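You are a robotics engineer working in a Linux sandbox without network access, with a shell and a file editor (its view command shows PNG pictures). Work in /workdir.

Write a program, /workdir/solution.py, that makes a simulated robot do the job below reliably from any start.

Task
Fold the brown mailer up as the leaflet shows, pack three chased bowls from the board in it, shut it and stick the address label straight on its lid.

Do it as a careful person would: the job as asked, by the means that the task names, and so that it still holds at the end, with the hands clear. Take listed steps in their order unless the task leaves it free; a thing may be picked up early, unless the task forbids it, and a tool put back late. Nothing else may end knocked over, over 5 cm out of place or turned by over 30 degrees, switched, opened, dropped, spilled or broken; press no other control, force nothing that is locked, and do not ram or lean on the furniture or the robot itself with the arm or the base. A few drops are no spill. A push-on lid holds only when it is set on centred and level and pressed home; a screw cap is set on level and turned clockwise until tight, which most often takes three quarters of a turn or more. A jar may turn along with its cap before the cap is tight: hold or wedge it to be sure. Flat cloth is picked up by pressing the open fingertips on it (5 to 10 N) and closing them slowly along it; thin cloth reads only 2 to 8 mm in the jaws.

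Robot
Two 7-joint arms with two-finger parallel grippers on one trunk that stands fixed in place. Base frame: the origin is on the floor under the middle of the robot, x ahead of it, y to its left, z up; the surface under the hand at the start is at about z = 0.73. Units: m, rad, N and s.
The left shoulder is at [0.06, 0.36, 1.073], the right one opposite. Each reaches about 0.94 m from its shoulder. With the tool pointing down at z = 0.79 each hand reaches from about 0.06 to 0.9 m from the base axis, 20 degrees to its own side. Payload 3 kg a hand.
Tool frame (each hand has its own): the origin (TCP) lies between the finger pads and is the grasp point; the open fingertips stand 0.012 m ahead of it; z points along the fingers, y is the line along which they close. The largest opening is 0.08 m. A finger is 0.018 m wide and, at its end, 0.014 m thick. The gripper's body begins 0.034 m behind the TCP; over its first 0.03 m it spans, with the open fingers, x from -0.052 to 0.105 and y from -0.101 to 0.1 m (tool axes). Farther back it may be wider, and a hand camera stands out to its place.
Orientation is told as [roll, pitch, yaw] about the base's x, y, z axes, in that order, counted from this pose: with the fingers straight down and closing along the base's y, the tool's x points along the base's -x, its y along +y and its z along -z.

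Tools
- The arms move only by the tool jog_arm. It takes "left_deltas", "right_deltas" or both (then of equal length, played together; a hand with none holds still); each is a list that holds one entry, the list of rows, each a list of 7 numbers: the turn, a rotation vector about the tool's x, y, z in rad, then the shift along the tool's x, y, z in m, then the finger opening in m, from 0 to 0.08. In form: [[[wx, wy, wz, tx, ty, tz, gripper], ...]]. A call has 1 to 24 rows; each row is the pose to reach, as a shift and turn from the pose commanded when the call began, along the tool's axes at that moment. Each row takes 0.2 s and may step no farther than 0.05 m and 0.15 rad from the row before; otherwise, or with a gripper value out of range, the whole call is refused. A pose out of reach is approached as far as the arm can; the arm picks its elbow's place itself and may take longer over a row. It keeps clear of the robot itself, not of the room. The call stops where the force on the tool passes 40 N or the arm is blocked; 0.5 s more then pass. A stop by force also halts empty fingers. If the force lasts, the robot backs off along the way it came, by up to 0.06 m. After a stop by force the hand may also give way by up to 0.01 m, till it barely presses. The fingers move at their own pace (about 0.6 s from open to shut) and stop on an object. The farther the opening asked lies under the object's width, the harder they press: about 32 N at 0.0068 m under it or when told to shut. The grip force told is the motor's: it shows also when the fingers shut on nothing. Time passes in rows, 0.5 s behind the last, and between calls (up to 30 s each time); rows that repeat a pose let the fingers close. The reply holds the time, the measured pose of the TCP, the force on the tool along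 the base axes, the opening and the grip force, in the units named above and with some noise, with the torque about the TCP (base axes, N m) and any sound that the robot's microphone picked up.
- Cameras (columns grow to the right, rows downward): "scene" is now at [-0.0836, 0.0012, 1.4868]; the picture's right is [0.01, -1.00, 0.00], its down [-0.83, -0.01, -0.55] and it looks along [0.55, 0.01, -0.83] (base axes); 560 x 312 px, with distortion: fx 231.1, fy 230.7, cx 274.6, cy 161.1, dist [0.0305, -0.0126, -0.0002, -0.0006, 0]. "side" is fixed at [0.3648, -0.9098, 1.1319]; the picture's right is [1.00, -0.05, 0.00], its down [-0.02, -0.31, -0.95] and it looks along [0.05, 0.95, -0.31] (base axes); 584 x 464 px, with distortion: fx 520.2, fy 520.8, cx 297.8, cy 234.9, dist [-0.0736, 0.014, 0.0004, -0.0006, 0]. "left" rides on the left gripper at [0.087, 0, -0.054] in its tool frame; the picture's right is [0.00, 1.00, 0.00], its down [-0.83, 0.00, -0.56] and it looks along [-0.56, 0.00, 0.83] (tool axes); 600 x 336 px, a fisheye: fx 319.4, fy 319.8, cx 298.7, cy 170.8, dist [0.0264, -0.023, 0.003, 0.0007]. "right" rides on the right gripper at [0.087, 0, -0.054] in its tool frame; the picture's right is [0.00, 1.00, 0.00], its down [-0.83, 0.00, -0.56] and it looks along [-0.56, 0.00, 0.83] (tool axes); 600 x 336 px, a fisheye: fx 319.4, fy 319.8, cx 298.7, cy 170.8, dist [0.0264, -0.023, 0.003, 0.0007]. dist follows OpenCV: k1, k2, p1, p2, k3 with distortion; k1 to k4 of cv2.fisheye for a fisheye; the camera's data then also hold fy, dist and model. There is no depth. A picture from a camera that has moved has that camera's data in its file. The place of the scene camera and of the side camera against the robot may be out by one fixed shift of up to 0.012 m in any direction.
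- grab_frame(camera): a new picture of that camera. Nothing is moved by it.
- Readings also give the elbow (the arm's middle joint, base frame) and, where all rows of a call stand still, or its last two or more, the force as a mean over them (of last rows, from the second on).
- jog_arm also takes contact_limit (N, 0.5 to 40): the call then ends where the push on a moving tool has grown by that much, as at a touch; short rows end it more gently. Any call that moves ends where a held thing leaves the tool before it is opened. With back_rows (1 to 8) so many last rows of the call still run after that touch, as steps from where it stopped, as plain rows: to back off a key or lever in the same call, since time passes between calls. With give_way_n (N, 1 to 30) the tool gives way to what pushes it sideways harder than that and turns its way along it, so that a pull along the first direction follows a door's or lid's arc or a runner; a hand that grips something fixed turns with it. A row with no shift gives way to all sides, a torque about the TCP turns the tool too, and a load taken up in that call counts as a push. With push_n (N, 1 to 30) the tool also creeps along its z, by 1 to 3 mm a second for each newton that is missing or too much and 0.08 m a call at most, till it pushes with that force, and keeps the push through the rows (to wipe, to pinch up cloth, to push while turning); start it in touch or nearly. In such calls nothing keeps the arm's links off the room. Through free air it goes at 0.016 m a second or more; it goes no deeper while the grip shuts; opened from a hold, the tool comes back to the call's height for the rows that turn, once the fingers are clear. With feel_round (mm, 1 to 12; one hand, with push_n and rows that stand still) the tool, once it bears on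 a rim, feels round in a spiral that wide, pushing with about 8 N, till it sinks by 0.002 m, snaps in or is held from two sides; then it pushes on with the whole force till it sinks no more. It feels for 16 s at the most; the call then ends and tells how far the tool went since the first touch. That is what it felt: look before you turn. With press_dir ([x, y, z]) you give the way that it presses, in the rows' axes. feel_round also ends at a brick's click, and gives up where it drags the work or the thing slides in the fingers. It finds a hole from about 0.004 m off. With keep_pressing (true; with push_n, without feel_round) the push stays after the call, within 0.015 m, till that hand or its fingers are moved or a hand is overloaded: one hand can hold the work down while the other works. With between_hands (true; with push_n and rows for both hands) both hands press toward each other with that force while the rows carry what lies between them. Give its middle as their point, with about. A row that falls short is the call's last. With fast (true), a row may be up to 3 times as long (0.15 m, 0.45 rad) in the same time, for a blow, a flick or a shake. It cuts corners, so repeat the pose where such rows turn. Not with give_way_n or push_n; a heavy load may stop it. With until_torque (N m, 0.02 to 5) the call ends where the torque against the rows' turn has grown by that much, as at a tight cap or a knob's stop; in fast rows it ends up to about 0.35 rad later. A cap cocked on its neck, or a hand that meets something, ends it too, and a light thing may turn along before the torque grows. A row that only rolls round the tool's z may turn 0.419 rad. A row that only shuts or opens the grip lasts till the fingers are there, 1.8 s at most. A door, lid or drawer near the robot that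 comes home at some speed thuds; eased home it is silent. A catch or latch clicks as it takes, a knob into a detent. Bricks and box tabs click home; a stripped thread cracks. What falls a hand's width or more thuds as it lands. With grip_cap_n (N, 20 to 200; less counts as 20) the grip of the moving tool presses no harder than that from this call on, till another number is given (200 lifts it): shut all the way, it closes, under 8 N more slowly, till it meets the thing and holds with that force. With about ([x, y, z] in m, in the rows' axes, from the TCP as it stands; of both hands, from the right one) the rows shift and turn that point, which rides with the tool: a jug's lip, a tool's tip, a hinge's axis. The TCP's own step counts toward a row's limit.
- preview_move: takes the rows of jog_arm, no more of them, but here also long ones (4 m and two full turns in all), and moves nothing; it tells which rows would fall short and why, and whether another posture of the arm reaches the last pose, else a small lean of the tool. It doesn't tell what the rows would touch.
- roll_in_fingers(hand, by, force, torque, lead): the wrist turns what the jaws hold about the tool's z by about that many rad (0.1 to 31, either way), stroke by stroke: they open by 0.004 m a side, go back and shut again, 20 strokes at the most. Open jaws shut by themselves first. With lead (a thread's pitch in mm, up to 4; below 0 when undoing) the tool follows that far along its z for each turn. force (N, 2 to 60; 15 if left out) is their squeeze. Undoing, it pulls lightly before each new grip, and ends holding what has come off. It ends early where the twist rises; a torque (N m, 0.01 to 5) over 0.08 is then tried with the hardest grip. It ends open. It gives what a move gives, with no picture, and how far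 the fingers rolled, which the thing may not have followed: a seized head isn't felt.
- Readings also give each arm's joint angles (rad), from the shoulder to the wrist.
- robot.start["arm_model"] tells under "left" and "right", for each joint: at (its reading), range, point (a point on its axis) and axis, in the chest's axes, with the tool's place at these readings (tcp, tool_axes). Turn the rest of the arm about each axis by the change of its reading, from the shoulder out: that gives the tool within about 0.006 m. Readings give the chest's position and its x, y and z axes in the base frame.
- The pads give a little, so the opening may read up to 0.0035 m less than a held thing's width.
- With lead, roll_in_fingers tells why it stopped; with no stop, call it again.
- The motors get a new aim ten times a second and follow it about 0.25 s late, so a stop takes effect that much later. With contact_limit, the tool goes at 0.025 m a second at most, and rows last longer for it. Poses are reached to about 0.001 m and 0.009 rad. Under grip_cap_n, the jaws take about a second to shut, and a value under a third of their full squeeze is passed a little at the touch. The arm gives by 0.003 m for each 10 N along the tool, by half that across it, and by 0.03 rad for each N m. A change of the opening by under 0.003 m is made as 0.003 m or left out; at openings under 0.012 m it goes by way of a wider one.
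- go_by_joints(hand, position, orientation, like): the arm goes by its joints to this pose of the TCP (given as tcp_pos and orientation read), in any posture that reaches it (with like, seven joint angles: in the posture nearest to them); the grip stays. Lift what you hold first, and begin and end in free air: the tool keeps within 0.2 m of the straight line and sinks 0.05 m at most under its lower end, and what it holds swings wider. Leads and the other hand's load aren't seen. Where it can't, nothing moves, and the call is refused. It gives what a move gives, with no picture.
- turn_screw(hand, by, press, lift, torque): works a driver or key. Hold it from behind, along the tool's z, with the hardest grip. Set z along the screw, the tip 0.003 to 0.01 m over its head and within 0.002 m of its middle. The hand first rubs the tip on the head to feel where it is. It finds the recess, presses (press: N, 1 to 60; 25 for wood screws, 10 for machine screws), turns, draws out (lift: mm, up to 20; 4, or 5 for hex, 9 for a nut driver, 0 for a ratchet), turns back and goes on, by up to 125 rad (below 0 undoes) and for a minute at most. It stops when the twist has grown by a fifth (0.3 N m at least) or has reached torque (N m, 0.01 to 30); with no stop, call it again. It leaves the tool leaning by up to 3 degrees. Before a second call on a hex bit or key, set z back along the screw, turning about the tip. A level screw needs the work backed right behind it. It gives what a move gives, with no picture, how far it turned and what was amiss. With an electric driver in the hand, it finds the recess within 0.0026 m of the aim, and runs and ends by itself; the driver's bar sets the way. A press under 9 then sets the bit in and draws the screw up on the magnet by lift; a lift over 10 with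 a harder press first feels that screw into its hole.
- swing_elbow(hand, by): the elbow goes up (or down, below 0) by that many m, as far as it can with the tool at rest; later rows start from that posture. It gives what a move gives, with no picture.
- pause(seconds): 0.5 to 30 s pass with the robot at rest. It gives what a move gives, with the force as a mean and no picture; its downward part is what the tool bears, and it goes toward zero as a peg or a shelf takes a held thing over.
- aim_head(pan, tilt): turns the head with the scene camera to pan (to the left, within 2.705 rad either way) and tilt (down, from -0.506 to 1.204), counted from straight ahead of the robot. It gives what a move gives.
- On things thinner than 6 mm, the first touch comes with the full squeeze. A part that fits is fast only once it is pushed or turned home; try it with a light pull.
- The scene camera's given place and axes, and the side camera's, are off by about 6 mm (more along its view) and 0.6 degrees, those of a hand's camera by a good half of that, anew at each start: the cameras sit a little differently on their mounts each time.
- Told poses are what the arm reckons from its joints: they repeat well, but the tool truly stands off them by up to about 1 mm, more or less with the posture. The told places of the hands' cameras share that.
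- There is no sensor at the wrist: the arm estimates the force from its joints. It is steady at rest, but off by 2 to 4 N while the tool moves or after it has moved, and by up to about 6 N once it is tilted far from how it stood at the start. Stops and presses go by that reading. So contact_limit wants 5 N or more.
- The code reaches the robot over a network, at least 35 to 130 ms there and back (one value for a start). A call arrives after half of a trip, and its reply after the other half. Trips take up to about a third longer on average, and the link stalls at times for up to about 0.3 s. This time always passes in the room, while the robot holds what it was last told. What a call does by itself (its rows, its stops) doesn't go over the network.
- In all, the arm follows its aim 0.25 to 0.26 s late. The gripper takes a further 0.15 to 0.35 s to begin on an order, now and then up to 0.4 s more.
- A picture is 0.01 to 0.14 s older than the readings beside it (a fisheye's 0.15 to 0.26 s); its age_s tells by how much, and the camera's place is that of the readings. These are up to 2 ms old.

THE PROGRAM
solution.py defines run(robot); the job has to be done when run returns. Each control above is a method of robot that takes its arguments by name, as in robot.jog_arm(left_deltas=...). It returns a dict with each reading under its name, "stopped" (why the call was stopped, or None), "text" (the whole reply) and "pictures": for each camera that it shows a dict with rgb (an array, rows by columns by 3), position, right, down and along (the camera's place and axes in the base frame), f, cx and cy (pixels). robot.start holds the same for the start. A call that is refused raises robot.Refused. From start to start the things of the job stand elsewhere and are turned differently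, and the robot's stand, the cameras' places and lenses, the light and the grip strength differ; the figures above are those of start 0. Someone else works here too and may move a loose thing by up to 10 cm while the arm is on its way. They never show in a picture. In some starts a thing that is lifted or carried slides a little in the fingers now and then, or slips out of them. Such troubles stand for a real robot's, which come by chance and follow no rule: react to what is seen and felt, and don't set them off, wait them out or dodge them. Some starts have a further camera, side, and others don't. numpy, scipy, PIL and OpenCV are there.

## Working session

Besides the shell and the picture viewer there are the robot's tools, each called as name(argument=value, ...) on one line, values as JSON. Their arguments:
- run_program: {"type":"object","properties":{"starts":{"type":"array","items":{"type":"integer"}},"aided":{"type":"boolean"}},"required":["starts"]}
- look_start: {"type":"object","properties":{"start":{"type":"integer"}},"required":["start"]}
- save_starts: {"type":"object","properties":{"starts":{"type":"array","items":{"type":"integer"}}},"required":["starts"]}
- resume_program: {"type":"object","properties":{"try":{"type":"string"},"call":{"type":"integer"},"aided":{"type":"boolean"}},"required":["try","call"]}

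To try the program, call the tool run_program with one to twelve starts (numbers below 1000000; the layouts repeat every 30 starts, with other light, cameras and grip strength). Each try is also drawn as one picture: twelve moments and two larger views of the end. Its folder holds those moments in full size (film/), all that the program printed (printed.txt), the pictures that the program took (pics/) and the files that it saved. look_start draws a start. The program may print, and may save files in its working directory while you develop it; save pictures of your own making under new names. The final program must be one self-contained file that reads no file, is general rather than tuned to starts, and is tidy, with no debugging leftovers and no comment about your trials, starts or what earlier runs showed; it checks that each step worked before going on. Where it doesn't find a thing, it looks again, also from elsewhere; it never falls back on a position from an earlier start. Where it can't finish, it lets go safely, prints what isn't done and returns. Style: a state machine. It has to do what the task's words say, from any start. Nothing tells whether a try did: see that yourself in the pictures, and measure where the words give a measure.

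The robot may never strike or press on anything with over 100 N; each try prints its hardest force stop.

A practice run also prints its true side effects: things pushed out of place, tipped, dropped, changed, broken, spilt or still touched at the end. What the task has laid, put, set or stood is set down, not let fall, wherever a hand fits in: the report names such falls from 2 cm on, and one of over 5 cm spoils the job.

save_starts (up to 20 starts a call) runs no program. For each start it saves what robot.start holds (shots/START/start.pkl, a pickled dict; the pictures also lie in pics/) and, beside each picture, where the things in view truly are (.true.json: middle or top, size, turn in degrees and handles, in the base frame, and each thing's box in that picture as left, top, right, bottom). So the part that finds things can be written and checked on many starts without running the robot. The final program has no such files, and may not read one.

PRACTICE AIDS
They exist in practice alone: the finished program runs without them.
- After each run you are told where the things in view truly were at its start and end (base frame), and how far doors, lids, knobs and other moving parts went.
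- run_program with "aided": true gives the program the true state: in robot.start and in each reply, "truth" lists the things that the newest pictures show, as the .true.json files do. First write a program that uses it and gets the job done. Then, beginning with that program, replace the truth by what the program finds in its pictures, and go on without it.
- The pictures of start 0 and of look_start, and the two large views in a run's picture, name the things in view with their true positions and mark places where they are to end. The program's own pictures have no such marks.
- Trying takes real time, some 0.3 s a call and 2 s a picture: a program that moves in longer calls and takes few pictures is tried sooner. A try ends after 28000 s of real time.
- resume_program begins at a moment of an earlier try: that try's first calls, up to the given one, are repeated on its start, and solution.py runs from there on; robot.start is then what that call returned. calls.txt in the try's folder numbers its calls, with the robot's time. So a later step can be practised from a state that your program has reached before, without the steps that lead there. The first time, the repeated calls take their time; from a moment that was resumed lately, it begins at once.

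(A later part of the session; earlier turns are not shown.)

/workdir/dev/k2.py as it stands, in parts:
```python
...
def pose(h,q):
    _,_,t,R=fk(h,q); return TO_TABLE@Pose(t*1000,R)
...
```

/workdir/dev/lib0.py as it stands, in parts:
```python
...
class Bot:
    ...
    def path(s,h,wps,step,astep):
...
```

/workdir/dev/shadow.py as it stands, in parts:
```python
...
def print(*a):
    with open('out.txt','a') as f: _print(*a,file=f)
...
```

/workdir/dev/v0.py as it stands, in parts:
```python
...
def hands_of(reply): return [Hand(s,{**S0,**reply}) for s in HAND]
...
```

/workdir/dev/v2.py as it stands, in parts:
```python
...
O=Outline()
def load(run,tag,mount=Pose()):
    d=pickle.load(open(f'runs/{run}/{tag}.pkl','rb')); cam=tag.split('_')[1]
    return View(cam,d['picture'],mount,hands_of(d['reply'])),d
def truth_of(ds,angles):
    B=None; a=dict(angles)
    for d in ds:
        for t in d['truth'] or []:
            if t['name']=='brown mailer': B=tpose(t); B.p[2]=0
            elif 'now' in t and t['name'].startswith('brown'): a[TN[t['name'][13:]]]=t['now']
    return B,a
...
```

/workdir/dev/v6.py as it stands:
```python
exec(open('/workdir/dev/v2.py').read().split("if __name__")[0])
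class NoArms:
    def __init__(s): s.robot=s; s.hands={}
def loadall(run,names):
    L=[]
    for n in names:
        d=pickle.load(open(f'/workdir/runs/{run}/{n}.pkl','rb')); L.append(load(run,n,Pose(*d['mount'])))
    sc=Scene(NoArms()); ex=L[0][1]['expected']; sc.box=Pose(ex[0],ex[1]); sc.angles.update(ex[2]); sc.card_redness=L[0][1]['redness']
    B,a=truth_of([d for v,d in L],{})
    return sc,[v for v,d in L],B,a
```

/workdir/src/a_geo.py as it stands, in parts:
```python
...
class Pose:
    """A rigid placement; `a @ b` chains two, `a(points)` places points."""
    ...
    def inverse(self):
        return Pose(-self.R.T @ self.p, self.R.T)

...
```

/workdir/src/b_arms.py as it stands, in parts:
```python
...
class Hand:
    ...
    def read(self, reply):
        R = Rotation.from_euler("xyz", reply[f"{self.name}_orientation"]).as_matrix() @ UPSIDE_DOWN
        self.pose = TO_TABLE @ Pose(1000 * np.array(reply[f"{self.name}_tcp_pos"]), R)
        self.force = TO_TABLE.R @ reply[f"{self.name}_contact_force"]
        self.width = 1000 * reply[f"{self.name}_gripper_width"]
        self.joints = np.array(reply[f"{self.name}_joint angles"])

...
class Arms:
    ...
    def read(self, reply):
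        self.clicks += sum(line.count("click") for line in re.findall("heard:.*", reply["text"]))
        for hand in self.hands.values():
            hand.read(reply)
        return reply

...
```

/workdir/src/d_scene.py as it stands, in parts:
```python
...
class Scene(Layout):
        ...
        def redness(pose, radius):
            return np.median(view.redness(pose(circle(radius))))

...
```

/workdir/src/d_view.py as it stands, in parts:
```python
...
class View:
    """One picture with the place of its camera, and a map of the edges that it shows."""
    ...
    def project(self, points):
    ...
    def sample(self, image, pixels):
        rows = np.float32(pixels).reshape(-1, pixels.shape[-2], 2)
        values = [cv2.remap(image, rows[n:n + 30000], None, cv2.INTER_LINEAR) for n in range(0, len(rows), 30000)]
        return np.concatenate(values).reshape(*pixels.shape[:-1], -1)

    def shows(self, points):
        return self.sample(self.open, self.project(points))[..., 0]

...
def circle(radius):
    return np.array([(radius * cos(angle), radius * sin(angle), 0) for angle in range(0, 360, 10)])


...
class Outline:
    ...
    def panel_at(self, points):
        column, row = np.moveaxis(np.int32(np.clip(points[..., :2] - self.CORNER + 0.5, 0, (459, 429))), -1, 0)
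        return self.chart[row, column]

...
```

```bash
cd /workdir && sed -n 140,749p src/e_job.py
```

```text
        overview, views = self.scene.find_blank(0.9 - 0.1 * self.attempt), []
        x, y, _ = self.box((0, 40, 0))
        for heading, dx, dy, z in ((-90, 210 + 40 * self.attempt, -150, 270), (0, 150, -60, 200)):
            self.go({side: [place(clear_of_shoulder(side, (x + side * dx, y + dy, z)), attitude(side, heading))]
                     for side in HAND})
            views += self.scene.views(LEFT, RIGHT)
        self.rest(LEFT, RIGHT)
        self.scene.take_stock(overview, views + self.scene.views(LEFT, RIGHT))

    def station(self, y, left_room, right_room, behind=80):
        """A square place for the mailer at depth y, near the middle, with this room to either side."""
        low, high = self.scene.free_span(y - 80, y + behind)
        low, high = low + left_room, high - right_room
        return Pose((np.clip(0, low, high) if low < high else (low + high) / 2, y, 0))

    def depth(self, nearest, farthest):
        """The handiest depth for the mailer within these distances from the table's edge."""
        return np.clip(500, self.scene.edge + nearest, self.scene.edge + farthest)

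    # ---- moving and holding the mailer

    def slide(self, goal):
        """Slides the flat blank over the table between two fingertips, one in a notch on either side."""
        def hands(boxes, out, *heights):
            return {side: [0] + [in_notch(side, box, out, z) for box in boxes for z in heights] for side in HAND}

        self.go(hands([self.box], 8, 110))
        self.go(hands([self.box], 8, 12), 14)
        self.work(hands([self.box], 8, 1), GENTLE)
        self.work(hands([self.box], 0, 1), GENTLE)
        self.work(hands(self.scene.free_way(goal), 0, 1), 12)
        self.scene.box = goal
        self.go(hands([goal], 3, 1, 100), 20)
        self.look()

    def pinch_front(self, side, x, lean, elbow=0):
        pose = self.box @ front_pinch(side, x, 89, lean)
        self.travel(side, pose @ Pose((0, 0, -75)), elbow)
        self.go({side: [30, pose]}, 15)
        self.close_on(side, "front wall")
        self.angles["front"] = 89

    def close_on(self, side, panel):
        self.arms.seize(side, panel, 1, 11)
        self.holding.add(side)

    def carry(self, side, goal):
        """Draws the mailer to `goal` with the hand that holds it."""
        now = self.arms[side].aim
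        then = goal @ self.box.inverse() @ now
        self.work({side: [now.shifted(0, 0, 2), then.shifted(0, 0, 2), then]}, 15)
        self.scene.box = self.berth = goal

    def square_up(self):
        """Puts the open mailer back where it was last set down, if it has been knocked out of that place."""
        if not self.berth or self.holding or self.angles["front"] < 75 or self.angles["lid"] > 20:
            return
        if np.linalg.norm(self.berth.p - self.box.p) > 20 or abs(yaw_of(self.box)) > 6:
            side = LEFT if LEFT in self.latched or self.angles[part(LEFT, "outer")] < 15 else RIGHT
            self.pinch_front(side, *FRONT_HOLDS[side])
            self.carry(side, self.berth)
            self.let_go(side)
            self.look()

    def bear_down(self, side, by):
        self.work({side: [self.arms[side].aim.shifted(0, 0, -by)]}, 2)

    def let_go(self, side, opening=30):
        self.work({side: [self.arms[side].pose]}, 2)
        self.arms.grip(side, opening)
        self.holding.discard(side)
        self.go({side: [self.arms[side].aim @ Pose((0, 0, -65))]}, 30)

    def pin(self, side, pose, opening, elbow=0):
        """Presses the card on the table with the fingertips at `pose`."""
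        self.travel(side, pose.shifted(0, 0, 80), elbow)
        self.go({side: [opening, pose.shifted(0, 0, 16)]}, 20)
        self.work({side: [pose]}, GENTLE)
        self.bear_down(side, np.clip((16 - self.arms[side].force[2]) / 2.5, -2, 3))

    def hold_wall(self, side):
        pose = self.at((side * 99.8, -42, 32), attitude(side, -90))
        self.travel(side, pose.shifted(0, 0, 80))
        self.go({side: [40, pose]}, 16)
        self.arms.seize(side, "side wall", 6, 14)
        self.bear_down(side, 4)

    # ---- front and back wall

    def bring_to_edge(self):
        """Squares the blank with its front wall over the table's edge, where a finger gets under it.
        It has some play between the fingers, so each further slide aims past the goal by what was missing."""
        edge = self.scene.edge
        least, most = 13, np.clip(edge - ROBOT_FRONT - 5, 21, 35)
        aim = goal = self.station(edge + HALF_DEPTH + FRONT_HEIGHT - (least + most) / 2, 232, 232)
        for _ in range(2 * TRIES):
            overhang = edge - self.box(wall_point("front", LIFTER_X, FRONT_HEIGHT, 0))[1]
            if least <= overhang <= most and abs(self.box.p[0] - goal.p[0]) < 15 and abs(yaw_of(self.box)) < 5:
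                return
            self.slide(aim)
            x, y, _ = aim.p + np.clip(goal.p - self.box.p, -6, 6)
            aim = flat(x, y, yaw_of(aim) - np.clip(yaw_of(self.box), -2, 2))
        raise Failed("the blank does not slide into place")

    def lift_front(self):
        """Lifts the front wall by its overhanging edge, and closes the right hand on it once it is upright."""
        def closing(opening):
            return [opening, self.box @ front_lift(92, opening)]

        first = self.angles["front"]
        if first < 25:
            self.bring_to_edge()
        holder = self.box @ place((-52, 68, 1), turn(EX, -3.5) @ attitude(LEFT, 0, 20), (0, 42, TIP))
        start = self.box @ front_lift(first, gap=6 + first / 5)
        self.travel(RIGHT, start.shifted(30, max(360 - start.p[1], 0), 80), 30)
        self.pin(LEFT, holder, 80)
        self.go({RIGHT: [80, start.shifted(0, 0, 22)]}, 20)
        self.go({RIGHT: [start]}, GENTLE)
        if self.arms[RIGHT].pose.p[2] > start.p[2] + 3:
            raise Failed("the finger does not get past the table's edge")
        self.work({RIGHT: [self.box @ front_lift(first)]}, 2)
        self.work({RIGHT: [self.box @ front_lift(angle) for angle in steps(first, 92, 6)]
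                   + [item for opening in steps(80, 12, 14) for item in closing(opening)]})
        self.arms.ease(LEFT)
        self.close_on(RIGHT, "front wall")
        self.go({LEFT: [self.outward(holder, LEFT, 30, 0, 90)]}, 30)
        self.work({RIGHT: [self.box @ front_pinch(RIGHT, LIFTER_X, 90, LIFTER_LEAN, 37)]}, GENTLE)
        self.angles["front"] = 90

    def stand_front_up(self):
        """Takes the slanting front wall between the right fingers, which set it upright as they close."""
        def astride(share):
            return self.box @ front_pinch(RIGHT, LIFTER_X, 90, LIFTER_LEAN, 37).shifted(0, share * (rear + fore) / 2, 0)

        angle = self.angles["front"]
        rear, fore = 16 - 24 * cos(angle) / sin(angle), -16 - FRONT_HEIGHT * cos(angle)
        self.travel(RIGHT, astride(1).shifted(0, 0, 70))
        self.go({RIGHT: [rear - fore, astride(1)]}, 15)
        self.work({RIGHT: [item for share in steps(1, 0, 0.2)
                           for item in (12 + share * (rear - fore - 12), astride(share))]})
        self.close_on(RIGHT, "front wall")

    def crease_front(self):
        """Leans the front wall over in the right hand; the left then presses it further by its edge,
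        so that it springs back to square."""
        def presser(angle, bearing=4.0):
            return (self.box @ front_press(angle)).shifted(0, 0, -bearing)

        deepest, hand = 153 + 3 * self.attempt, self.arms[LEFT]
        if not self.holding:
            self.stand_front_up()
        self.carry(RIGHT, self.station(self.depth(75, 165), 232, 232, 220))
        self.angles["front"] = 90
        self.look()
        upright = self.box.inverse() @ self.arms[RIGHT].pose
        self.work({RIGHT: [self.box @ hinge(vec(0, -HALF_DEPTH, MID), -EX, angle) @ upright for angle in steps(0, 28, 4)]})
        self.travel(LEFT, presser(114, -50))
        self.go({LEFT: [0, presser(114, -10)]}, 10)
        self.work({LEFT: [presser(114, 6)]}, GENTLE)
        self.let_go(RIGHT)
        self.work({LEFT: [presser(angle) for angle in steps(114, deepest, 5)]}, 5)
        for _ in range(3):
            self.wait(1)
            self.bear_down(LEFT, np.clip(hand.pose.p[2] - presser(deepest, 0).p[2], -3, 4))
        self.wait(3)
        self.work({LEFT: [presser(angle, 1) for angle in steps(deepest, 110, 6)]}, 6)
        self.go({LEFT: [presser(98, -10), presser(95, -50)]}, 12)
        self.angles.update({"front": springs_back_to(deepest), **{part(side, "front ear"): -34 for side in HAND}})

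    def crease_back(self):
        """Tips the base up about the pinned back wall; let down again, it lifts the lid off the table."""
        def tipped(first, last):
            return [self.box @ tipping(angle) @ front_pinch(LEFT, 70, 89 - min(angle, 10), 15)
                    for angle in steps(first, last, 4)]

        holder = self.at((70, 100, -2), attitude(RIGHT, 90, 15, 45))
        self.pinch_front(LEFT, 70, 15)
        self.pin(RIGHT, holder, 0, 20)
        self.work({LEFT: tipped(0, 60)})
        self.wait(3)
        self.work({LEFT: tipped(60, 30)})
        self.arms.ease(RIGHT)
        self.go({RIGHT: [holder.shifted(10, 10, 42), holder.shifted(90, 10, 110)]}, 25)
        self.travel(RIGHT, self.at((270, 60, 200), attitude(RIGHT, 0)))
        self.work({LEFT: tipped(30, 0)})
        self.angles["back"] = 22
        self.carry(LEFT, self.station(self.depth(45, 165), 232, 232, 220))
        self.let_go(LEFT)

    def lift_back(self):
        def lifter(first, last):
            return [self.box @ back_lift(angle) for angle in steps(first, last, 6)]

        first, holder = max(self.angles["back"], 21), self.at((-30, -22, -3), attitude(LEFT, -90, 8, -90))
        start = (self.box @ back_lift(first - 3)).shifted(13, 0, -4)
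        self.travel(RIGHT, start.shifted(120, -20, 115))
        self.pin(LEFT, holder, 70)
        self.go({RIGHT: [0, start.shifted(45, 0, 45), start]}, 14)
        self.work({RIGHT: lifter(first, 100)}, 20)
        self.wait(3)
        self.work({RIGHT: lifter(100, 40)}, 25)
        self.angles["back"] = 54
        self.arms.ease(LEFT)
        self.go({LEFT: [holder.shifted(0, 0, 80)], RIGHT: [self.arms[RIGHT].aim.shifted(150, -20, 60)]}, 25)

    def push_back_over(self):
        def pusher(first, last, *height):
            return [self.box @ back_push(angle, *height) for angle in steps(first, last, 5)]

        first, holder = self.angles["back"], self.at((-198, 0, -4), attitude(LEFT, 0))
        start = (self.box @ back_push(first, 215)).shifted(0, 10, -22)
        self.pin(LEFT, holder, 50)
        self.travel(RIGHT, self.outward(start, RIGHT, 170, -30, 50))
        self.go({RIGHT: [0, self.outward(start, RIGHT, 120, 0, 0), start]})
        self.work({RIGHT: pusher(first, 132)}, 20)
        self.work({RIGHT: [self.box @ back_push(132, 60), self.box @ back_push(134, 46)]}, 12)
        self.work({RIGHT: pusher(134, 158, 46)}, 4)
        self.wait(6)
        self.work({RIGHT: [self.box @ back_push(132, 46), self.box @ back_push(130)] + pusher(130, 78)}, 20)
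        self.angles["back"] = 86
        self.arms.ease(LEFT)
        self.go({RIGHT: [self.arms[RIGHT].aim.shifted(0, 10, 60)], LEFT: [holder.shifted(0, 0, 110)]})
        self.go({RIGHT: [self.at((200, 30, 260), attitude(RIGHT, -90))]})

    # ---- ears and side walls

    def hold_front(self, side):
        """Takes the mailer by its front wall to where there is room to work on its other side, and holds it there."""
        if side in self.holding:
            return
        self.pinch_front(side, *FRONT_HOLDS[side])
        self.carry(side, self.station(self.depth(65, 260), *((240, 232) if side == RIGHT else (120, 326))))
        self.bear_down(side, 6)
        self.look()

    def fold_ears(self, side):
        self.hold_front(-side)
        if self.angles[part(side, "back ear")] <= 55:
            self.fold_ear(side, "back ear", back_ear_push, (-23, 136, 66), [(50, -5, 120), (18, 0, 50)], (20, -10, 70))
        if self.angles[part(side, "front ear")] <= 55:
            self.fold_ear(side, "front ear", front_ear_push, (-45, 145, 72), [(0, 0, 70)], (25, -10, 70))

    def fold_side(self, side):
        outer, top, inner = (part(side, name) for name in SIDE_CHAIN)
        self.hold_front(-side)
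        if side == LEFT:
            self.leave_front_leaning(RIGHT)
            self.scene.follow(self.scene.views(LEFT), ["back"])
            self.hold_lid(RIGHT)
        self.look(outer, *[(top, inner)] * bool(self.attempt))
        clicks = self.arms.clicks
        self.roll_side(side)
        self.press_tabs_home(side, clicks)
        if side == RIGHT:
            self.bear_down(LEFT, -6)
            self.rest(RIGHT)
            self.carry(LEFT, self.station(self.depth(65, 260), 220, 240))
        self.let_go(-side)
        self.go({-side: [self.outward(self.arms[-side].aim, -side, 0, -50, 0)]})
        self.angles["back"] = self.angles["front"] = 90

    def fold_ear(self, side, name, push, stroke, way_in, way_out):
        def pusher(first, last, size):
            poses = [push(side, self.angles, angle) for angle in steps(first, last, size)]
            return [item for opening, pose in poses for item in (opening, self.box @ pose)]

        first, deepest, last = stroke
        opening, start = push(side, self.angles, first)
        start = self.box @ start
        way_in = [self.outward(start, side, *shift) for shift in way_in]
        self.travel(side, way_in[0], 22 if (side, name) == (RIGHT, "back ear") else 0)
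        self.go({side: [opening, *way_in, start]}, 20)
        self.work({side: pusher(first, deepest, 10)}, 10)
        self.wait(3)
        self.work({side: pusher(deepest, last, 12)}, 14)
        self.angles[part(side, name)] = springs_back_to(deepest - 8)
        self.go({side: [self.outward(self.arms[side].aim, side, *way_out)]}, 30)

    def raise_side(self, side):
        """The holding hand tips the mailer back, so that a finger gets under the side and raises it."""
        def lifter(first, last, size):
            return [self.box @ side_lift(side, angle) for angle in steps(first, last, size)]

        self.hold_front(-side)
        holder, start = self.arms[-side].aim, self.box @ side_lift(side, 0, 24)
        tipped = [self.box @ tipping(angle) @ self.box.inverse() @ holder.shifted(0, 0, min(angle, 5))
                  for angle in range(0, 25, 3)]
        self.travel(side, self.outward(start, side, 35, -20, 90))
        self.go({side: [0, self.outward(start, side, 14, 0, 40)]})
        self.work({-side: tipped}, 8)
        self.go({side: [self.outward(start, side, 14, 0, 0), start]}, 12)
        self.work({-side: tipped[-2::-1],
                   side: [self.box @ side_lift(side, 20 * share, 24 * (1 - share)) for share in steps(0, 1, 1 / 8)]}, 5)
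        self.work({side: lifter(20, 50, 6) + lifter(50, 92, 6)}, 10)
        self.wait(2)
        self.work({side: lifter(92, 52, 10) + lifter(52, 38, 14)}, 20)
        self.angles[part(side, "outer")] = 40
< truncated 55 characters >m, side, 22, 0, 50)]}, 20)

    def leave_front_leaning(self, side):
        """Lets go of the front wall a little past square: an ear that points upward jams the rolled side."""
        lean = self.box @ hinge(vec(0, -HALF_DEPTH, MID), -EX, 4) @ self.box.inverse()
        self.work({side: [lean @ self.arms[side].aim]}, 1)
        self.wait(2)
        self.let_go(side)
        self.angles["front"] = 91

    def hold_lid(self, side):
        """Holds the back wall square, and the mailer down, by the end of the tuck flap."""
        first, now = self.angles["back"], self.arms[side].aim
        pose = self.box @ lid_pinch(side, first)
        above = pose @ Pose((0, 0, -45))
        self.go({side: [70, now.shifted(0, 0, above.p[2] - now.p[2]), above, pose]}, 30)
        self.close_on(side, "tuck flap")
        self.work({side: [(self.box @ lid_pinch(side, angle)).shifted(0, 0, -4)
                          for angle in (first, *steps(first, 93, 3))]}, 4)
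        self.angles["back"] = 92

    def roll_side(self, side):
        """Rolls the inner wall over the ears and squeezes it against the outer one."""
        def astride(x, z, opening=56):
            return self.box @ straddle(side, x, z, opening)

        def raised(angle):
            x, _, z = side_point(side, (angle, 0, 0), 111.3)[0]
            return astride(side * x + 14, z - 17)

        def bent(angle):
            x, _, z = side_point(side, (90, angle, 0), WALL_HEIGHT + np.interp(angle, (0, 90), (40, 46)))[0]
            return astride(side * x + 14, z)

        def leaning(lean, opening):
            return [opening, self.box @ hinge(vec(side * 105, 0, 38), side * EY, lean) @ straddle(side, 105 - opening, 38, opening)]

        rolled_before = self.angles[part(side, "top")] > 28
        start = astride(35 + WALL_HEIGHT * cos(self.angles[part(side, "outer")]), 38, 80) if rolled_before else raised(38)
        self.travel(side, start.shifted(0, 0, 70))
        self.go({side: [80 if rolled_before else 56, start]}, 16)
        if rolled_before:
            reach_over = [(0, 80), (18, 80), (35, 80), (35, 64), (35, 48), (18, 45), (0, 42)]
            self.work({side: [item for state in reach_over for item in leaning(*state)]}, 6)
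        else:
            self.work({side: [*map(raised, steps(38, 90, 6)), *map(bent, steps(0, 92, 8))]}, 8)
            self.wait(2)
            self.work({side: [astride(64, 42), 42, astride(63, 40, 42)]}, 4)
        self.work({side: [astride(63, 13, 42)]}, 4)
        for opening in (30, 20, 12):
            self.work({side: [opening, astride(105 - opening, 13, opening)]}, GENTLE)
            self.wait(0.5)
        self.arms.grip(side, 0)

    def press_tabs_home(self, side, clicks):
        """Presses the palm on top of the squeezed wall till its tabs have clicked into their slots.
        Where they stand beside the slots, twisting the loose fingers about the wall eases them over."""
        def astride(z, twist=0):
            return self.at((side * 100, -5, z), attitude(side, twist - 90))

        for twist in (0, 15, 18, 18):
            if side in self.latched or self.arms[side].width > 18:
                break
            self.arms.grip(side, 15)
            self.go({side: [astride(14)]}, GENTLE)
            self.arms.grip(side, 10)
            self.work({side: [astride(8), *(astride(8, angle) for angle in steps(0, twist, 0.7)), astride(8)]}, GENTLE)
            self.work({side: [astride(3)]}, 2)
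            self.wait(1)
            self.work({side: [astride(13)]}, GENTLE)
            if self.arms.clicks > clicks:
                self.latched.add(side)
        self.arms.grip(side, 70)
        self.angles.update({part(side, name): 90 for name in ("front ear", "back ear")})
        self.angles.update({part(side, name): 90 if side in self.latched else 54 for name in SIDE_CHAIN})
        self.go({side: [astride(100)]}, 20)

    # ---- the bowls

    def pack(self):
        self.travel(RIGHT, place((320, self.box.p[1], SAFE_HEIGHT), attitude(RIGHT, -45)))
        if self.attempt:
            self.look_into_box()
        for _ in range(3 - len(self.scene.packed)):
            count = len(self.scene.packed)
            self.pack_bowl(*BOWL_PLACES[count])
            self.look_into_box()
            if len(self.scene.packed) <= count:
                raise Failed("the bowl is not in the mailer")

    def look_into_box(self):
        self.travel(LEFT, self.at((0, -30, 120), attitude(LEFT, -90)))
        views = self.scene.views(LEFT, RIGHT)
        self.scene.follow(views, [])
        self.scene.find_packed_bowls(views[0])
        self.go({LEFT: [self.at((-260, -40, 150), attitude(LEFT, -90))]})

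    def find_bowl(self):
        """Brings the open left hand over the nearest loose bowl, and returns the middle of its rim."""
        R = attitude(LEFT, -90)
        lookouts = [self.scene.board((0, y, 220)) for y in (-60, 90)] + [self.box((-200, -40, 220))]
        bowl = None
        for _ in range(8):
            if not self.scene.loose and not lookouts:
                break
            if bowl is not None and not is_apart(bowl, self.scene.loose):
                target = min(self.scene.loose, key=lambda other: np.linalg.norm(other - bowl))
                if height < 100:
                    return target
                bowl, height = target, 75
                self.go({LEFT: [upright_or_leaning(LEFT, (*bowl[:2], height + TIP))]})
            else:
                bowl, height = min(self.scene.loose, key=lambda p: p[1], default=None), 150
                point = lookouts.pop(0) if bowl is None else (bowl[0], bowl[1] - 20, height)
                self.travel(LEFT, place(clear_of_shoulder(LEFT, point), R))
                self.arms.grip(LEFT, 80)
            self.scene.find_loose_bowls(*self.scene.views(LEFT))
        raise Failed("no loose bowl is to be seen")

    def pack_bowl(self, spot, corner):
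        R = attitude(LEFT, -90)

        def inside(x, y, z):
            return self.at((x, y, z), R)

        def above(z):
            return upright_or_leaning(LEFT, (*bowl[:2], z + TIP))

        bowl = self.find_bowl()
        self.go({LEFT: [above(55), above(bowl[2] - 11)]}, 15)
        self.arms.seize(LEFT, "bowl", 46, 58)
        self.scene.loose = [other for other in self.scene.loose if other is not bowl]
        x, y = spot
        abreast = place((min(bowl[0], self.box.p[0] - 240), self.box((0, y, 0))[1], 54), R)
        self.work({LEFT: [above(54), abreast, inside(-160, y, 54), inside(-150, y, 80), inside(x, y, 80),
                          inside(x, y, 22)]}, 35, bears=())
        self.work({LEFT: [inside(x, y, 13)]}, GENTLE)
        self.arms.grip(LEFT, 62)
        self.go({LEFT: [inside(x, y, 45)]}, 20)
        if corner:
            self.go({LEFT: [24, inside(x, y, 46), inside(x, y - 40, 45), inside(x, y - 40, 14)]}, 15)
            self.work({LEFT: [inside(x, y - 30, 14), inside(corner[0], corner[1] - 33, 14)]}, 6)
            self.go({LEFT: [inside(corner[0], corner[1] - 40, 14)]}, 6)
        self.go({LEFT: [inside(x, -30, 100), 80, inside(0, -30, 120)]})

    # ---- tuck flap, wings and lid

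    def fold_tuck(self):
        def pinched(first, last, size):
            return [self.box @ tuck_pinch(angle) for angle in steps(first, last, size)]

        self.hold_wall(RIGHT)
        pose = self.box @ tuck_pinch(0)
        self.travel(LEFT, pose.shifted(0, 0, 60))
        self.go({LEFT: [40, pose]}, 15)
        self.arms.seize(LEFT, "tuck flap", 1, 11)
        self.work({LEFT: pinched(0, 62, 4)})
        self.wait(3)
        self.work({LEFT: pinched(62, 31, 6)})
        self.angles["tuck"] = 33
        self.arms.grip(LEFT, 30)
        self.go({LEFT: [self.arms[LEFT].aim @ Pose((0, 0, -45))]})
        start, end = self.box @ tuck_push(18), self.box @ tuck_push(125)
        self.go({LEFT: [start.shifted(0, 0, 35), start]})
        self.work({LEFT: [self.box @ tuck_push(angle) for angle in steps(18, 125, 6)]}, 6)
        self.wait(5)
        self.work({LEFT: [80, end.shifted(0, -16, 0)]}, GENTLE)
        self.angles["tuck"] = springs_back_to(125)
        self.go({LEFT: [end.shifted(0, -18, 80)]}, 20)
        self.rest(LEFT)
        self.let_go(RIGHT, 40)

    def fold_wing(self, side):
        def pusher(first, last, size):
            return [self.box @ wing_push(side, angle) for angle in steps(first, last, size)]

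        start = self.box @ wing_push(side, -12)
        self.travel(side, self.outward(start, side, 80, -20, 90))
        self.hold_wall(-side)
        self.go({side: [0, self.outward(start, side, 40, 0, 20), start]}, 25)
        self.work({side: pusher(-12, 164, 8)}, 8)
        self.wait(6)
        self.work({side: pusher(164, 80, 12)}, 12)
        self.angles[part(side, "wing")] = 88
        self.go({side: [self.outward(self.arms[side].aim, side, 90, -30, 50)]})
        self.let_go(-side, 40)

    def bend_lid(self):
        def drawn(first, last):
            return [self.box @ lid_draw(angle) for angle in steps(first, last, 3)]

        first = self.angles["lid"]
        start = self.box @ lid_draw(first)
        self.travel(RIGHT, start.shifted(0, 0, 70))
        self.go({RIGHT: [0, start.shifted(0, 0, 18)]}, 10)
        self.work({RIGHT: [start]}, GENTLE)
        self.work({RIGHT: drawn(first, 78)}, 6)
        self.wait(3)
        self.work({RIGHT: drawn(78, 45)}, 8)
        self.angles["lid"] = springs_back_to(78)
        self.go({RIGHT: [self.arms[RIGHT].aim.shifted(0, 0, 60)]}, 12)

    def shut(self):
        def astride(states):
            poses = [lid_straddle(*state) for state in states]
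            return [item for opening, pose in poses for item in (opening, self.box @ pose)]

        tuck = self.angles["tuck"]
        opening, start = astride([(60, tuck)])
        home = astride([(90, 114, 1)])[1]
        stop = self.box @ backstop()
        behind = self.outward(stop, LEFT, 0, 22, 0)
        self.travel(LEFT, self.outward(behind, LEFT, 130, 0, 130), 25)
        self.go({LEFT: [80, self.outward(behind, LEFT, 20, 10, 70), behind]}, 25)
        self.work({LEFT: [stop]}, GENTLE)
        self.travel(RIGHT, self.outward(start, RIGHT, 20, -15, 90))
        self.go({RIGHT: [opening, start.shifted(0, 0, 50)]}, 15)
        self.work({RIGHT: [start]}, 4)
        self.work({RIGHT: astride((60, angle) for angle in steps(tuck, 118, 4))}, GENTLE)
        self.wait(0.5)
        self.work({RIGHT: astride((angle, 179 - angle) for angle in steps(60, 70, 2))}, GENTLE)
        self.work({RIGHT: astride([(72, 114, 0.25), (74, 114, 0.45)])}, GENTLE)
        self.go({LEFT: [behind, self.outward(behind, LEFT, 30, 25, 30), self.outward(behind, LEFT, 170, 10, 60)]}, 25)
        self.work({RIGHT: astride((angle, 114, min((angle - 70) / 8, 1)) for angle in steps(74, 90, 2))}, GENTLE)
        self.bear_down(RIGHT, 7)
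        self.wait(3)
        self.work({RIGHT: [home]}, GENTLE)
        self.angles["lid"] = 90
        self.go({RIGHT: [home.shifted(0, 0, 70)]}, 12)

    # ---- the label

    def stick_label(self):
        def room(way):
            wrist = (self.scene.label @ label_pinch(way, -56, 59))(WRIST)
            return min(np.linalg.norm(wrist - SHOULDER), ROOMY)

        label = self.label_on_lid() if self.attempt else None
        if not label:
            way = max(HAND, key=room)
            self.take_label(way)
            self.lay_label(way)
            self.look("lid")
            label = self.label_on_lid()
        if not label:
            raise Failed("the label is not on the lid")
        self.press_label(label)
        self.labelled = True

    def travel_sideways(self, way, pose):
        self.travel(RIGHT, pose, wrist=(1.5 * way, 1.3, -0.7 * way))

    def take_label(self, way):
        """Peels the label off its feeder. If it is gone from there it may cling to a finger, so they shut all the same."""
        self.travel(RIGHT, place(clear_of_shoulder(RIGHT, self.scene.label((-40, -20, 130))), attitude(RIGHT, -60)))
        label = self.scene.find_label(self.scene.views(RIGHT), self.scene.label, (120, 120))
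        if not label:
            return self.arms.grip(RIGHT, 0)
        self.scene.set_label(label)
        pinch = label @ label_pinch(way, -26, 4)
        before = pinch.shifted(*label.R @ (0, -30, 30))
        self.travel_sideways(way, before.shifted(0, 0, 40))
        self.go({RIGHT: [44, before]}, 15)
        self.go({RIGHT: [pinch]}, 8)
        self.arms.grip(RIGHT, 0)
        self.work({RIGHT: [pinch.shifted(*label.R @ (0, -14, 70))]}, 5)

    def lay_label(self, way):
        """Sets the label's far edge on the lid and rolls it down from there, allowing for how it sits in the fingers.
        The left hand holds it down while the right one pulls free of the glue."""
        hand, seat = self.arms[RIGHT], held_label(way)
        aside = self.at((-200, 100, SAFE_HEIGHT), attitude(LEFT, 20))
        self.travel(LEFT, aside)
        self.travel_sideways(way, self.box @ label_lowered(way, LABEL_TOUCH + 40))
        self.travel(LEFT, self.at((-50, 150, 225), attitude(LEFT, 60)))
        self.go({RIGHT: [self.box @ label_lowered(way, LABEL_TOUCH + 15)]}, 10)
        views = self.scene.views(LEFT)
        self.scene.follow(views, [])
        held = self.scene.find_label(views, hand.pose @ seat, (18, 18))
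        if not held:
            raise Failed("the label is not in the fingers")
        slip = (hand.pose @ seat).inverse() @ held
        regrip = seat @ flat(slip.p[0], 0, yaw_of(slip)).inverse() @ seat.inverse()
        heights = steps(LABEL_TOUCH + 15, 15, 3)
        self.work({RIGHT: [self.box @ label_lowered(way, height) @ regrip for height in heights]}, GENTLE)
        holder = self.box @ label_holder()
        self.go({LEFT: [12, self.outward(holder, LEFT, 0, 50, 90), holder.shifted(0, 0, 20)]}, 25)
        self.work({LEFT: [holder.shifted(0, 0, -5)]}, GENTLE)
        self.work({RIGHT: [10, hand.aim @ Pose((0, 5 * way, 0))]}, GENTLE)
        self.wait(1)
        self.work({RIGHT: [self.outward(hand.aim, RIGHT, 0, -45, 0)]}, GENTLE)
        self.arms.ease(LEFT)
        self.go({LEFT: [holder.shifted(0, 0, 20), self.outward(holder, LEFT, 60, 70, 110)]}, 25)
        self.go({RIGHT: [self.outward(hand.aim, RIGHT, 0, -10, 90)]}, 15)
        self.travel(LEFT, aside)

    def label_on_lid(self):
        return self.scene.find_label(self.scene.views(LEFT, RIGHT), self.box @ Pose((0, 0, RIM - 2)), (66, 24))

    def press_label(self, label):
        """Dabs the label down all over, from its stuck end on."""
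        def tip(x, y, z):
            return label @ place((x, y, z), attitude(RIGHT, -90))

        spots = [(x, y) for y in (30, 10, -10, -30) for x in (-15, 15)]
        self.travel(RIGHT, tip(*spots[0], 60))
        self.go({RIGHT: [0, tip(*spots[0], 12)]}, 15)
        self.work({RIGHT: [tip(*spot, z) for spot in spots for z in (8, -5, -5, -5, 8)]}, 5)
        self.go({RIGHT: [tip(*spots[-1], 60)]}, 20)


def run(robot):
    Job(robot).run()
```

```bash
cd /workdir && cat dev/v2.py | head -60; cat dev/shadow.py; ls runs/08[0-6]* -d; cat dev/edges.py
```

```text
exec(open('/workdir/dev/v0.py').read())
O=Outline()
def load(run,tag,mount=Pose()):
    d=pickle.load(open(f'runs/{run}/{tag}.pkl','rb')); cam=tag.split('_')[1]
    return View(cam,d['picture'],mount,hands_of(d['reply'])),d
def truth_of(ds,angles):
    B=None; a=dict(angles)
    for d in ds:
        for t in d['truth'] or []:
            if t['name']=='brown mailer': B=tpose(t); B.p[2]=0
            elif 'now' in t and t['name'].startswith('brown'): a[TN[t['name'][13:]]]=t['now']
    return B,a
if __name__=='__main__' and len(sys.argv)>1:
    run=sys.argv[1]; ims=[]
    for tag in sys.argv[2:]:
        v,d=load(run,tag); B,a=truth_of([d],d['expected'][2])
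        t=time.time(); st=O.seen_from(B.inverse()(v.pose.p),a); t1=time.time()-t
        P=settle([(v,st)],B); e,l=v.trace(P(st),FINE)
        print(tag,err(P,B),f'{e.sum():.0f}/{l.sum():.0f} {t1*1000:.1f}ms {time.time()-t:.2f}s')
        ims.append(draw(v,P(st),k=1.3))
    sheet(ims)

# ---- dev: vision with the truth beside it
_print=print
def print(*a):
    with open('out.txt','a') as f: _print(*a,file=f)
def tpose(t):
    p=TO_TABLE(1000*np.array(t['centre'])); return flat(p[0],p[1],t.get('yaw',-90)+90,p[2])
def err(a,b):
    d=b.inverse()@a; return f'{d.p[0]:.0f},{d.p[1]:.0f},{yaw_of(d):.0f}'
def abbr(k): return ''.join(w[0] for w in k.split()).upper()
class Scene(Scene):
    n=0; truth={}; bowls=[]
    def view(s,c):
        g=s.arms.robot.grab_frame(camera=c); s.n+=1
        for t in g.get('truth') or []: s.truth[t['name']]=(s.arms.reply['time'],t)
        s.bowls=[tpose(t).p for t in g.get('truth') or [] if 'bowl' in t['name']] or s.bowls
        pickle.dump({'picture':g['pictures'][c],'truth':g.get('truth'),'reply':{k:v for k,v in s.arms.reply.items() if k not in('pictures','truth')},'expected':(s.box.p,s.box.R,dict(s.angles)),'mount':(s.mounts[c].p,s.mounts[c].R),'redness':s.card_redness,'where':where()},open(f'p{s.n:02d}_{c}.pkl','wb'))
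        return View(c,g['pictures'][c],s.mounts[c],s.arms.hands.values())
    def fresh(s,name):
        t,x=s.truth.get(name,(-9,None)); return x if t==s.arms.reply['time'] else None
    def take_stock(s,*a):
        try: super().take_stock(*a)
        finally: print('   stock',f'M={s.box.p[:2]} y{yaw_of(s.box):.0f} edge',s.edge and round(s.edge),*[f'{n[-6:]} e{err(p,tpose(s.truth[n][1]))}' for n,p in (('brown mailer',s.box),('board',s.board),('address label',s.label)) if p and n in s.truth],*[s.mounts[c].p for c in HAND.values()])
    def follow(s,views,creases):
        old=s.box; super().follow(views,creases); names=[n for c in creases for n in (c[:1] if isinstance(c,tuple) else (c,))]
        T={TN[k[13:]]:s.fresh(k)['now'] for k in s.truth if k.startswith('brown mailer ') and s.fresh(k) and 'now' in s.fresh(k)}; M=s.fresh('brown mailer')
        print(f'   <{s.n} t{s.arms.reply["time"]:.0f}> M={s.box.p[0]:.0f},{s.box.p[1]:.0f},{yaw_of(s.box):.0f} d={err(s.box,old)}',f'e={err(s.box,tpose(M))}' if M else '',f'q{clearness(s.sights(views,s.angles),s.box):.1f}',
              *[f'{abbr(k)}={s.angles[k]:.0f}'+(f'({T[k]:.0f})' if k in T else '') for k in s.angles if k in names or abs(T.get(k,s.angles[k])-s.angles[k])>6])
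    def find_loose_bowls(s,v):
        super().find_loose_bowls(v); print(f'   <{s.n}> loose',*[f'{b[0]:.0f},{b[1]:.0f}'+(f'(e{min(np.linalg.norm((b-t)[:2]) for t in s.bowls):.0f})' if s.bowls else '') for b in s.loose])
    def find_packed_bowls(s,v):
        super().find_packed_bowls(v); print('   packed',*[f'{b[0]:.0f},{b[1]:.0f}' for b in s.packed])
    def find_label(s,views,near,reach):
        p=super().find_label(views,near,reach); t=s.fresh('address label')
        print(f'   <{s.n}> label',p and err(p,near),p and t and f"e={p.p-tpose(t).p} y{yaw_of(p)-yaw_of(tpose(t)):.0f} t{t['tilt']}"); return p
runs/080_start19
runs/081_start19
runs/082_start0
runs/082_start14
runs/082_start15
runs/082_start17
runs/082_start20
runs/082_start21
runs/082_start27
runs/082_start5
runs/082_start7
runs/082_start9
runs/083_start21
runs/084_start21
runs/085_start21
runs/086_start0
runs/086_start15
runs/086_start17
runs/086_start2
runs/086_start20
runs/086_start21
runs/086_start22
runs/086_start27
runs/086_start5
runs/086_start7
runs/086_start8
runs/086_start9
exec(open('dev/dry0.py').read())
out=[]
for n in range(30):
    f=Fake(n,0,False); T={t['name']:t for t in f.start['truth']}; box=tpose(T['brown mailer'])
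    arms=Arms(f); v=View('scene',f.start['pictures']['scene'],Pose(),arms.hands.values())
    d=np.arange(150,600); g=np.stack(np.meshgrid(np.arange(-450,451,10),d,0),-1)[:,:,0].astype(float)
    red=v.redness(g); w=v.shows(g)*(Outline().panel_at(box.inverse()(g))<0)
    m=np.array([np.median(r[k>0.5]) if (k>0.5).sum()>5 else 0 for r,k in zip(red,w)])
    rise=np.correlate(m,[-1/20]*20+[1/10]*10); e=d[rise.argmax()+20]
    out.append((n,int(e),round(rise.max(),2)))
print(out)
```

```bash
cd /workdir && cat dev/v0.py; cat > dev/v12.py <<'EOF'
exec(open('/workdir/dev/v6.py').read())
import glob
EDGE={0:215,1:465,2:313,3:315,4:265,5:314,6:415,7:365,8:265,9:465,10:365,11:265,12:414,13:415,14:266,15:315,16:415,17:315,18:365,19:414,20:265,21:515,22:415,23:415,24:365,25:365,26:415,27:315,28:265,29:265}
CASES=[]
def cases():
    for run in sorted(glob.glob('/workdir/runs/082_*')+glob.glob('/workdir/runs/086_*')+glob.glob('/workdir/runs/104_*')+glob.glob('/workdir/runs/107_*')):
        run=os.path.basename(run); n=int(run.split('start')[1])
        fs=sorted(glob.glob(f'runs/{run}/p*_*.pkl'),key=lambda f:int(os.path.basename(f)[1:].split('_')[0]))
        starts=[i for i,f in enumerate(fs) if f.endswith('scene.pkl')]
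        later=pickle.load(open(fs[-1],'rb'))
        for i in starts:
            names=[os.path.basename(f)[:-4] for f in fs[i+1:i+7]]
            if len(names)<6: continue
            ds=[pickle.load(open(f'runs/{run}/{m}.pkl','rb')) for m in names]
            B,a=truth_of(ds,{})
            vs=[]
            for m,d in zip(names,ds):
                cam=m.split('_')[1]
                mounts=[pickle.load(open(f,'rb'))['mount'] for f in fs[i+7:] if f.endswith(cam+'.pkl')][:1]
                vs.append(View(cam,d['picture'],Pose(*mounts[0]) if mounts else Pose(),hands_of(d['reply'])))
            yield run,n,B,vs
if __name__=='__main__':
    out=[]
    for run,n,B,vs in cases():
        x,y,_=B.p; depths=np.arange(y-380,y-20)
        grid=np.stack(np.meshgrid(np.arange(x-300,x+301,10),depths,0),-1)[:,:,0]
        bare=O.panel_at(B.inverse()(grid))<0
        W=[v.shows(grid)*bare*(depths<v.pose.p[1])[:,None] for v in vs]
        C=[v.sample(v.colours,v.project(grid)) for v in vs]
        card=[np.median(v.redness(B(circle(45)))) for v in vs]
        out.append((run,EDGE[n%30],depths,W,C,card))
        e=EDGE[n%30]; s=''
        for lo,hi in ((e-40,e-6),(e+3,e+14),(e+30,e+60)):
            k=(depths>lo)&(depths<hi)
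            r=np.concatenate([(c@(1,0,-1)-cr)[k][w[k]>0.5] for c,w,cr in zip(C,W,card)]); b=np.concatenate([c.mean(-1)[k][w[k]>0.5] for c,w in zip(C,W)])
            s+=f' | n{len(r)} r'+','.join(f'{q:.2f}' for q in np.percentile(r,[15,50,85]))+f' b{np.median(b):.2f}' if len(r) else ' | -'
        print(run,e,f'y{y:.0f} card {np.mean(card):.2f}',s)
    pickle.dump(out,open('v/edge.pkl','wb'))
EOF
python3 dev/v12.py
```

```text
import sys,pickle,json,glob,os,time
os.chdir('/workdir')
for f in 'src/a_geo.py src/b_arms.py src/c_moves.py src/d_layout.py src/d_view.py src/d_scene.py dev/dev2.py'.split():
    if os.path.exists(f): exec(compile(open(f).read(),f,'exec'))
def tpose(t):
    p=TO_TABLE(1000*np.array(t['centre'])); return flat(p[0],p[1],t['yaw']+90,p[2])
S0=pickle.load(open('shots/0/start.pkl','rb'))
def hands_of(reply): return [Hand(s,{**S0,**reply}) for s in HAND]
def shot(n):
    s=pickle.load(open(f'shots/{n}/start.pkl','rb')); T={}
    for f in glob.glob(f'shots/{n}/pics/*.true.json'):
        d=json.load(open(f))
        for t in (d if isinstance(d,list) else d['things']): T[t['name']+(str(t['centre']) if 'bowl' in t['name'] else '')]=t
    return s,T
def draw(view,*strokes,k=1.5):
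    im=(255*(np.array(view.picture['rgb'])/255.)**.7).astype(np.uint8); im[view.open==0]//=2; im=cv2.resize(im,None,fx=k,fy=k,interpolation=cv2.INTER_CUBIC)
    for s in strokes:
        for u in view.project(s.mean(-2)).reshape(-1,2): cv2.circle(im,tuple(np.int32(((u+.5)*k-.5)*16).tolist()),8,(0,255,255),-1,cv2.LINE_AA,4)
    return im
def sheet(ims,cols=2):
    ims=[cv2.resize(i,ims[0].shape[1::-1]) for i in ims]
    while len(ims)%cols: ims.append(ims[0]*0)
    cv2.imwrite('v/s.png',np.vstack([np.hstack(ims[i:i+cols]) for i in range(0,len(ims),cols)])[...,::-1])
def err(a,b): return np.r_[(a.p-b.p)[:2],wrap(yaw_of(a)-yaw_of(b))]
082_start0 215 y393 card 0.60  | n5288 r-0.49,-0.26,-0.20 b3.87 | n1736 r-0.04,0.02,0.08 b4.66 | n3904 r-0.62,-0.56,-0.03 b4.53
082_start14 266 y484 card 0.63  | n4974 r-0.30,-0.25,-0.17 b4.01 | n1732 r-0.02,0.02,0.05 b4.50 | n4905 r-0.61,-0.57,-0.06 b4.34
082_start15 315 y551 card 0.58  | n5080 r-0.29,-0.25,-0.19 b4.35 | n1868 r-0.01,0.03,0.06 b4.67 | n4247 r-0.60,-0.54,-0.04 b4.51
082_start17 315 y433 card 0.67  | n4217 r-0.27,-0.21,-0.15 b3.91 | n638 r0.00,0.04,0.09 b4.77 | n1107 r-0.61,-0.33,0.08 b4.53
082_start20 265 y408 card 0.63  | n5664 r-0.28,-0.23,-0.19 b4.06 | n1189 r-0.01,0.04,0.07 b4.67 | n2135 r-0.60,-0.51,-0.02 b4.45
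082_start21 515 y616 card 0.42  | n2989 r-0.30,-0.16,-0.12 b4.33 | n530 r0.05,0.09,0.13 b4.70 | n875 r-0.59,-0.12,0.07 b4.68
082_start27 315 y498 card 0.45  | n6052 r-0.30,-0.21,-0.13 b4.25 | n1799 r-0.05,0.02,0.09 b4.71 | n3101 r-0.57,-0.52,-0.05 b4.56
082_start5 314 y521 card 0.52  | n5882 r-0.19,-0.13,-0.08 b4.15 | n1605 r0.04,0.08,0.11 b4.96 | n2621 r-0.58,-0.49,0.05 b4.78
082_start7 365 y562 card 0.42  | n5888 r-0.31,-0.17,-0.11 b4.49 | n1693 r0.02,0.07,0.10 b4.84 | n2937 r-0.56,-0.52,0.03 b4.69
082_start9 465 y589 card 0.46  | n3228 r-0.40,-0.17,-0.13 b4.43 | n662 r0.03,0.08,0.13 b4.97 | n1163 r-0.56,-0.40,0.09 b4.86
086_start0 215 y393 card 0.60  | n5253 r-0.49,-0.25,-0.19 b3.87 | n1728 r-0.04,0.02,0.08 b4.66 | n3864 r-0.62,-0.56,-0.04 b4.53
086_start15 315 y551 card 0.58  | n5066 r-0.29,-0.25,-0.19 b4.33 | n1860 r-0.02,0.02,0.06 b4.65 | n4251 r-0.60,-0.54,-0.04 b4.49
086_start17 315 y433 card 0.67  | n4174 r-0.27,-0.21,-0.16 b3.91 | n638 r-0.00,0.05,0.09 b4.77 | n1113 r-0.61,-0.34,0.08 b4.53
086_start2 313 y479 card 0.46  | n6236 r-0.26,-0.17,-0.12 b4.33 | n1253 r0.02,0.08,0.13 b4.85 | n1783 r-0.57,-0.48,0.01 b4.84
086_start20 265 y408 card 0.63  | n5691 r-0.28,-0.23,-0.20 b4.05 | n1178 r-0.01,0.03,0.07 b4.67 | n2107 r-0.60,-0.52,-0.02 b4.44
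086_start21 515 y616 card 0.42  | n2838 r-0.32,-0.16,-0.13 b4.32 | n530 r0.04,0.09,0.13 b4.69 | n869 r-0.59,-0.11,0.07 b4.68
086_start22 415 y599 card 0.54  | n5890 r-0.25,-0.23,-0.14 b4.63 | n1560 r-0.00,0.05,0.10 b4.83 | n1844 r-0.59,-0.50,0.03 b4.71
086_start27 315 y498 card 0.45  | n6042 r-0.30,-0.21,-0.13 b4.25 | n1802 r-0.05,0.02,0.10 b4.71 | n3078 r-0.57,-0.52,-0.06 b4.56
086_start5 314 y521 card 0.52  | n5879 r-0.19,-0.13,-0.08 b4.16 | n1601 r0.04,0.08,0.11 b4.96 | n2594 r-0.58,-0.49,0.05 b4.78
086_start7 365 y562 card 0.42  | n5835 r-0.31,-0.17,-0.11 b4.49 | n1685 r0.02,0.07,0.10 b4.85 | n2908 r-0.56,-0.52,0.03 b4.69
086_start8 265 y427 card 0.47  | n6168 r-0.25,-0.16,-0.12 b4.25 | n1504 r-0.22,-0.16,-0.12 b4.16 | n2989 r-0.23,-0.13,0.07 b4.32
086_start9 465 y589 card 0.46  | n3234 r-0.40,-0.17,-0.13 b4.34 | n673 r0.03,0.08,0.13 b4.90 | n1137 r-0.56,-0.41,0.09 b4.78
104_start31 465 y602 card 0.54  | n3262 r-0.54,-0.01,0.09 b4.56 | n1050 r-0.57,-0.52,-0.07 b4.54 | n1307 r-0.58,-0.47,0.12 b4.61
104_start33 315 y487 card 0.51  | n6182 r-0.23,-0.17,-0.09 b4.46 | n1363 r0.00,0.06,0.09 b4.88 | n2496 r-0.55,-0.48,0.04 b4.74
104_start34 265 y437 card 0.42  | n5913 r-0.25,-0.16,-0.10 b4.09 | n1600 r-0.23,-0.15,-0.12 b4.12 | n3574 r-0.18,-0.11,0.11 b4.13
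104_start36 415 y538 card 0.37  | n3456 r-0.32,-0.08,-0.03 b4.33 | n796 r0.05,0.10,0.15 b5.08 | n995 r-0.54,-0.17,0.08 b5.05
104_start36 415 y538 card 0.38  | n3469 r-0.32,-0.08,-0.03 b4.34 | n800 r0.06,0.10,0.15 b5.13 | n995 r-0.54,-0.20,0.10 b5.08
104_start36 415 y538 card 0.38  | n3478 r-0.33,-0.07,-0.04 b4.29 | n800 r0.05,0.10,0.17 b5.02 | n999 r-0.54,-0.11,0.09 b5.05
104_start40 365 y492 card 0.57  | n3522 r-0.23,-0.15,-0.07 b3.94 | n659 r0.05,0.08,0.12 b4.70 | n1307 r-0.59,-0.44,0.03 b4.59
104_start41 265 y426 card 0.41  | n6656 r-0.25,-0.16,-0.12 b4.25 | n1763 r-0.22,-0.15,-0.12 b4.19 | n2513 r-0.22,-0.11,0.06 b4.28
104_start42 414 y571 card 0.55  | n5077 r-0.27,-0.22,-0.15 b4.15 | n1063 r-0.03,0.04,0.11 b4.65 | n2279 r-0.58,-0.49,-0.04 b4.49
104_start43 415 y590 card 0.44  | n6041 r-0.19,-0.13,-0.10 b4.17 | n1652 r0.05,0.08,0.11 b4.76 | n2358 r-0.58,-0.50,-0.09 b4.67
104_start44 266 y484 card 0.58  | n4982 r-0.31,-0.23,-0.13 b3.88 | n1791 r0.01,0.07,0.12 b4.65 | n5580 r-0.59,-0.54,-0.03 b4.50
104_start46 415 y549 card 0.38  | n3834 r-0.19,-0.08,-0.05 b3.98 | n1064 r0.08,0.11,0.14 b4.78 | n1273 r-0.58,-0.30,0.12 b4.64
104_start46 415 y549 card 0.38  | n3753 r-0.19,-0.09,-0.05 b4.01 | n1070 r0.08,0.11,0.14 b4.78 | n1257 r-0.58,-0.29,0.12 b4.63
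104_start48 365 y543 card 0.53  | n6127 r-0.21,-0.15,-0.08 b4.04 | n1746 r0.08,0.13,0.16 b4.59 | n2106 r-0.57,-0.50,0.03 b4.60
104_start49 414 y546 card 0.49  | n3991 r-0.22,-0.18,-0.09 b4.70 | n1050 r0.03,0.07,0.12 b5.00 | n1186 r-0.56,-0.30,0.11 b4.86
```

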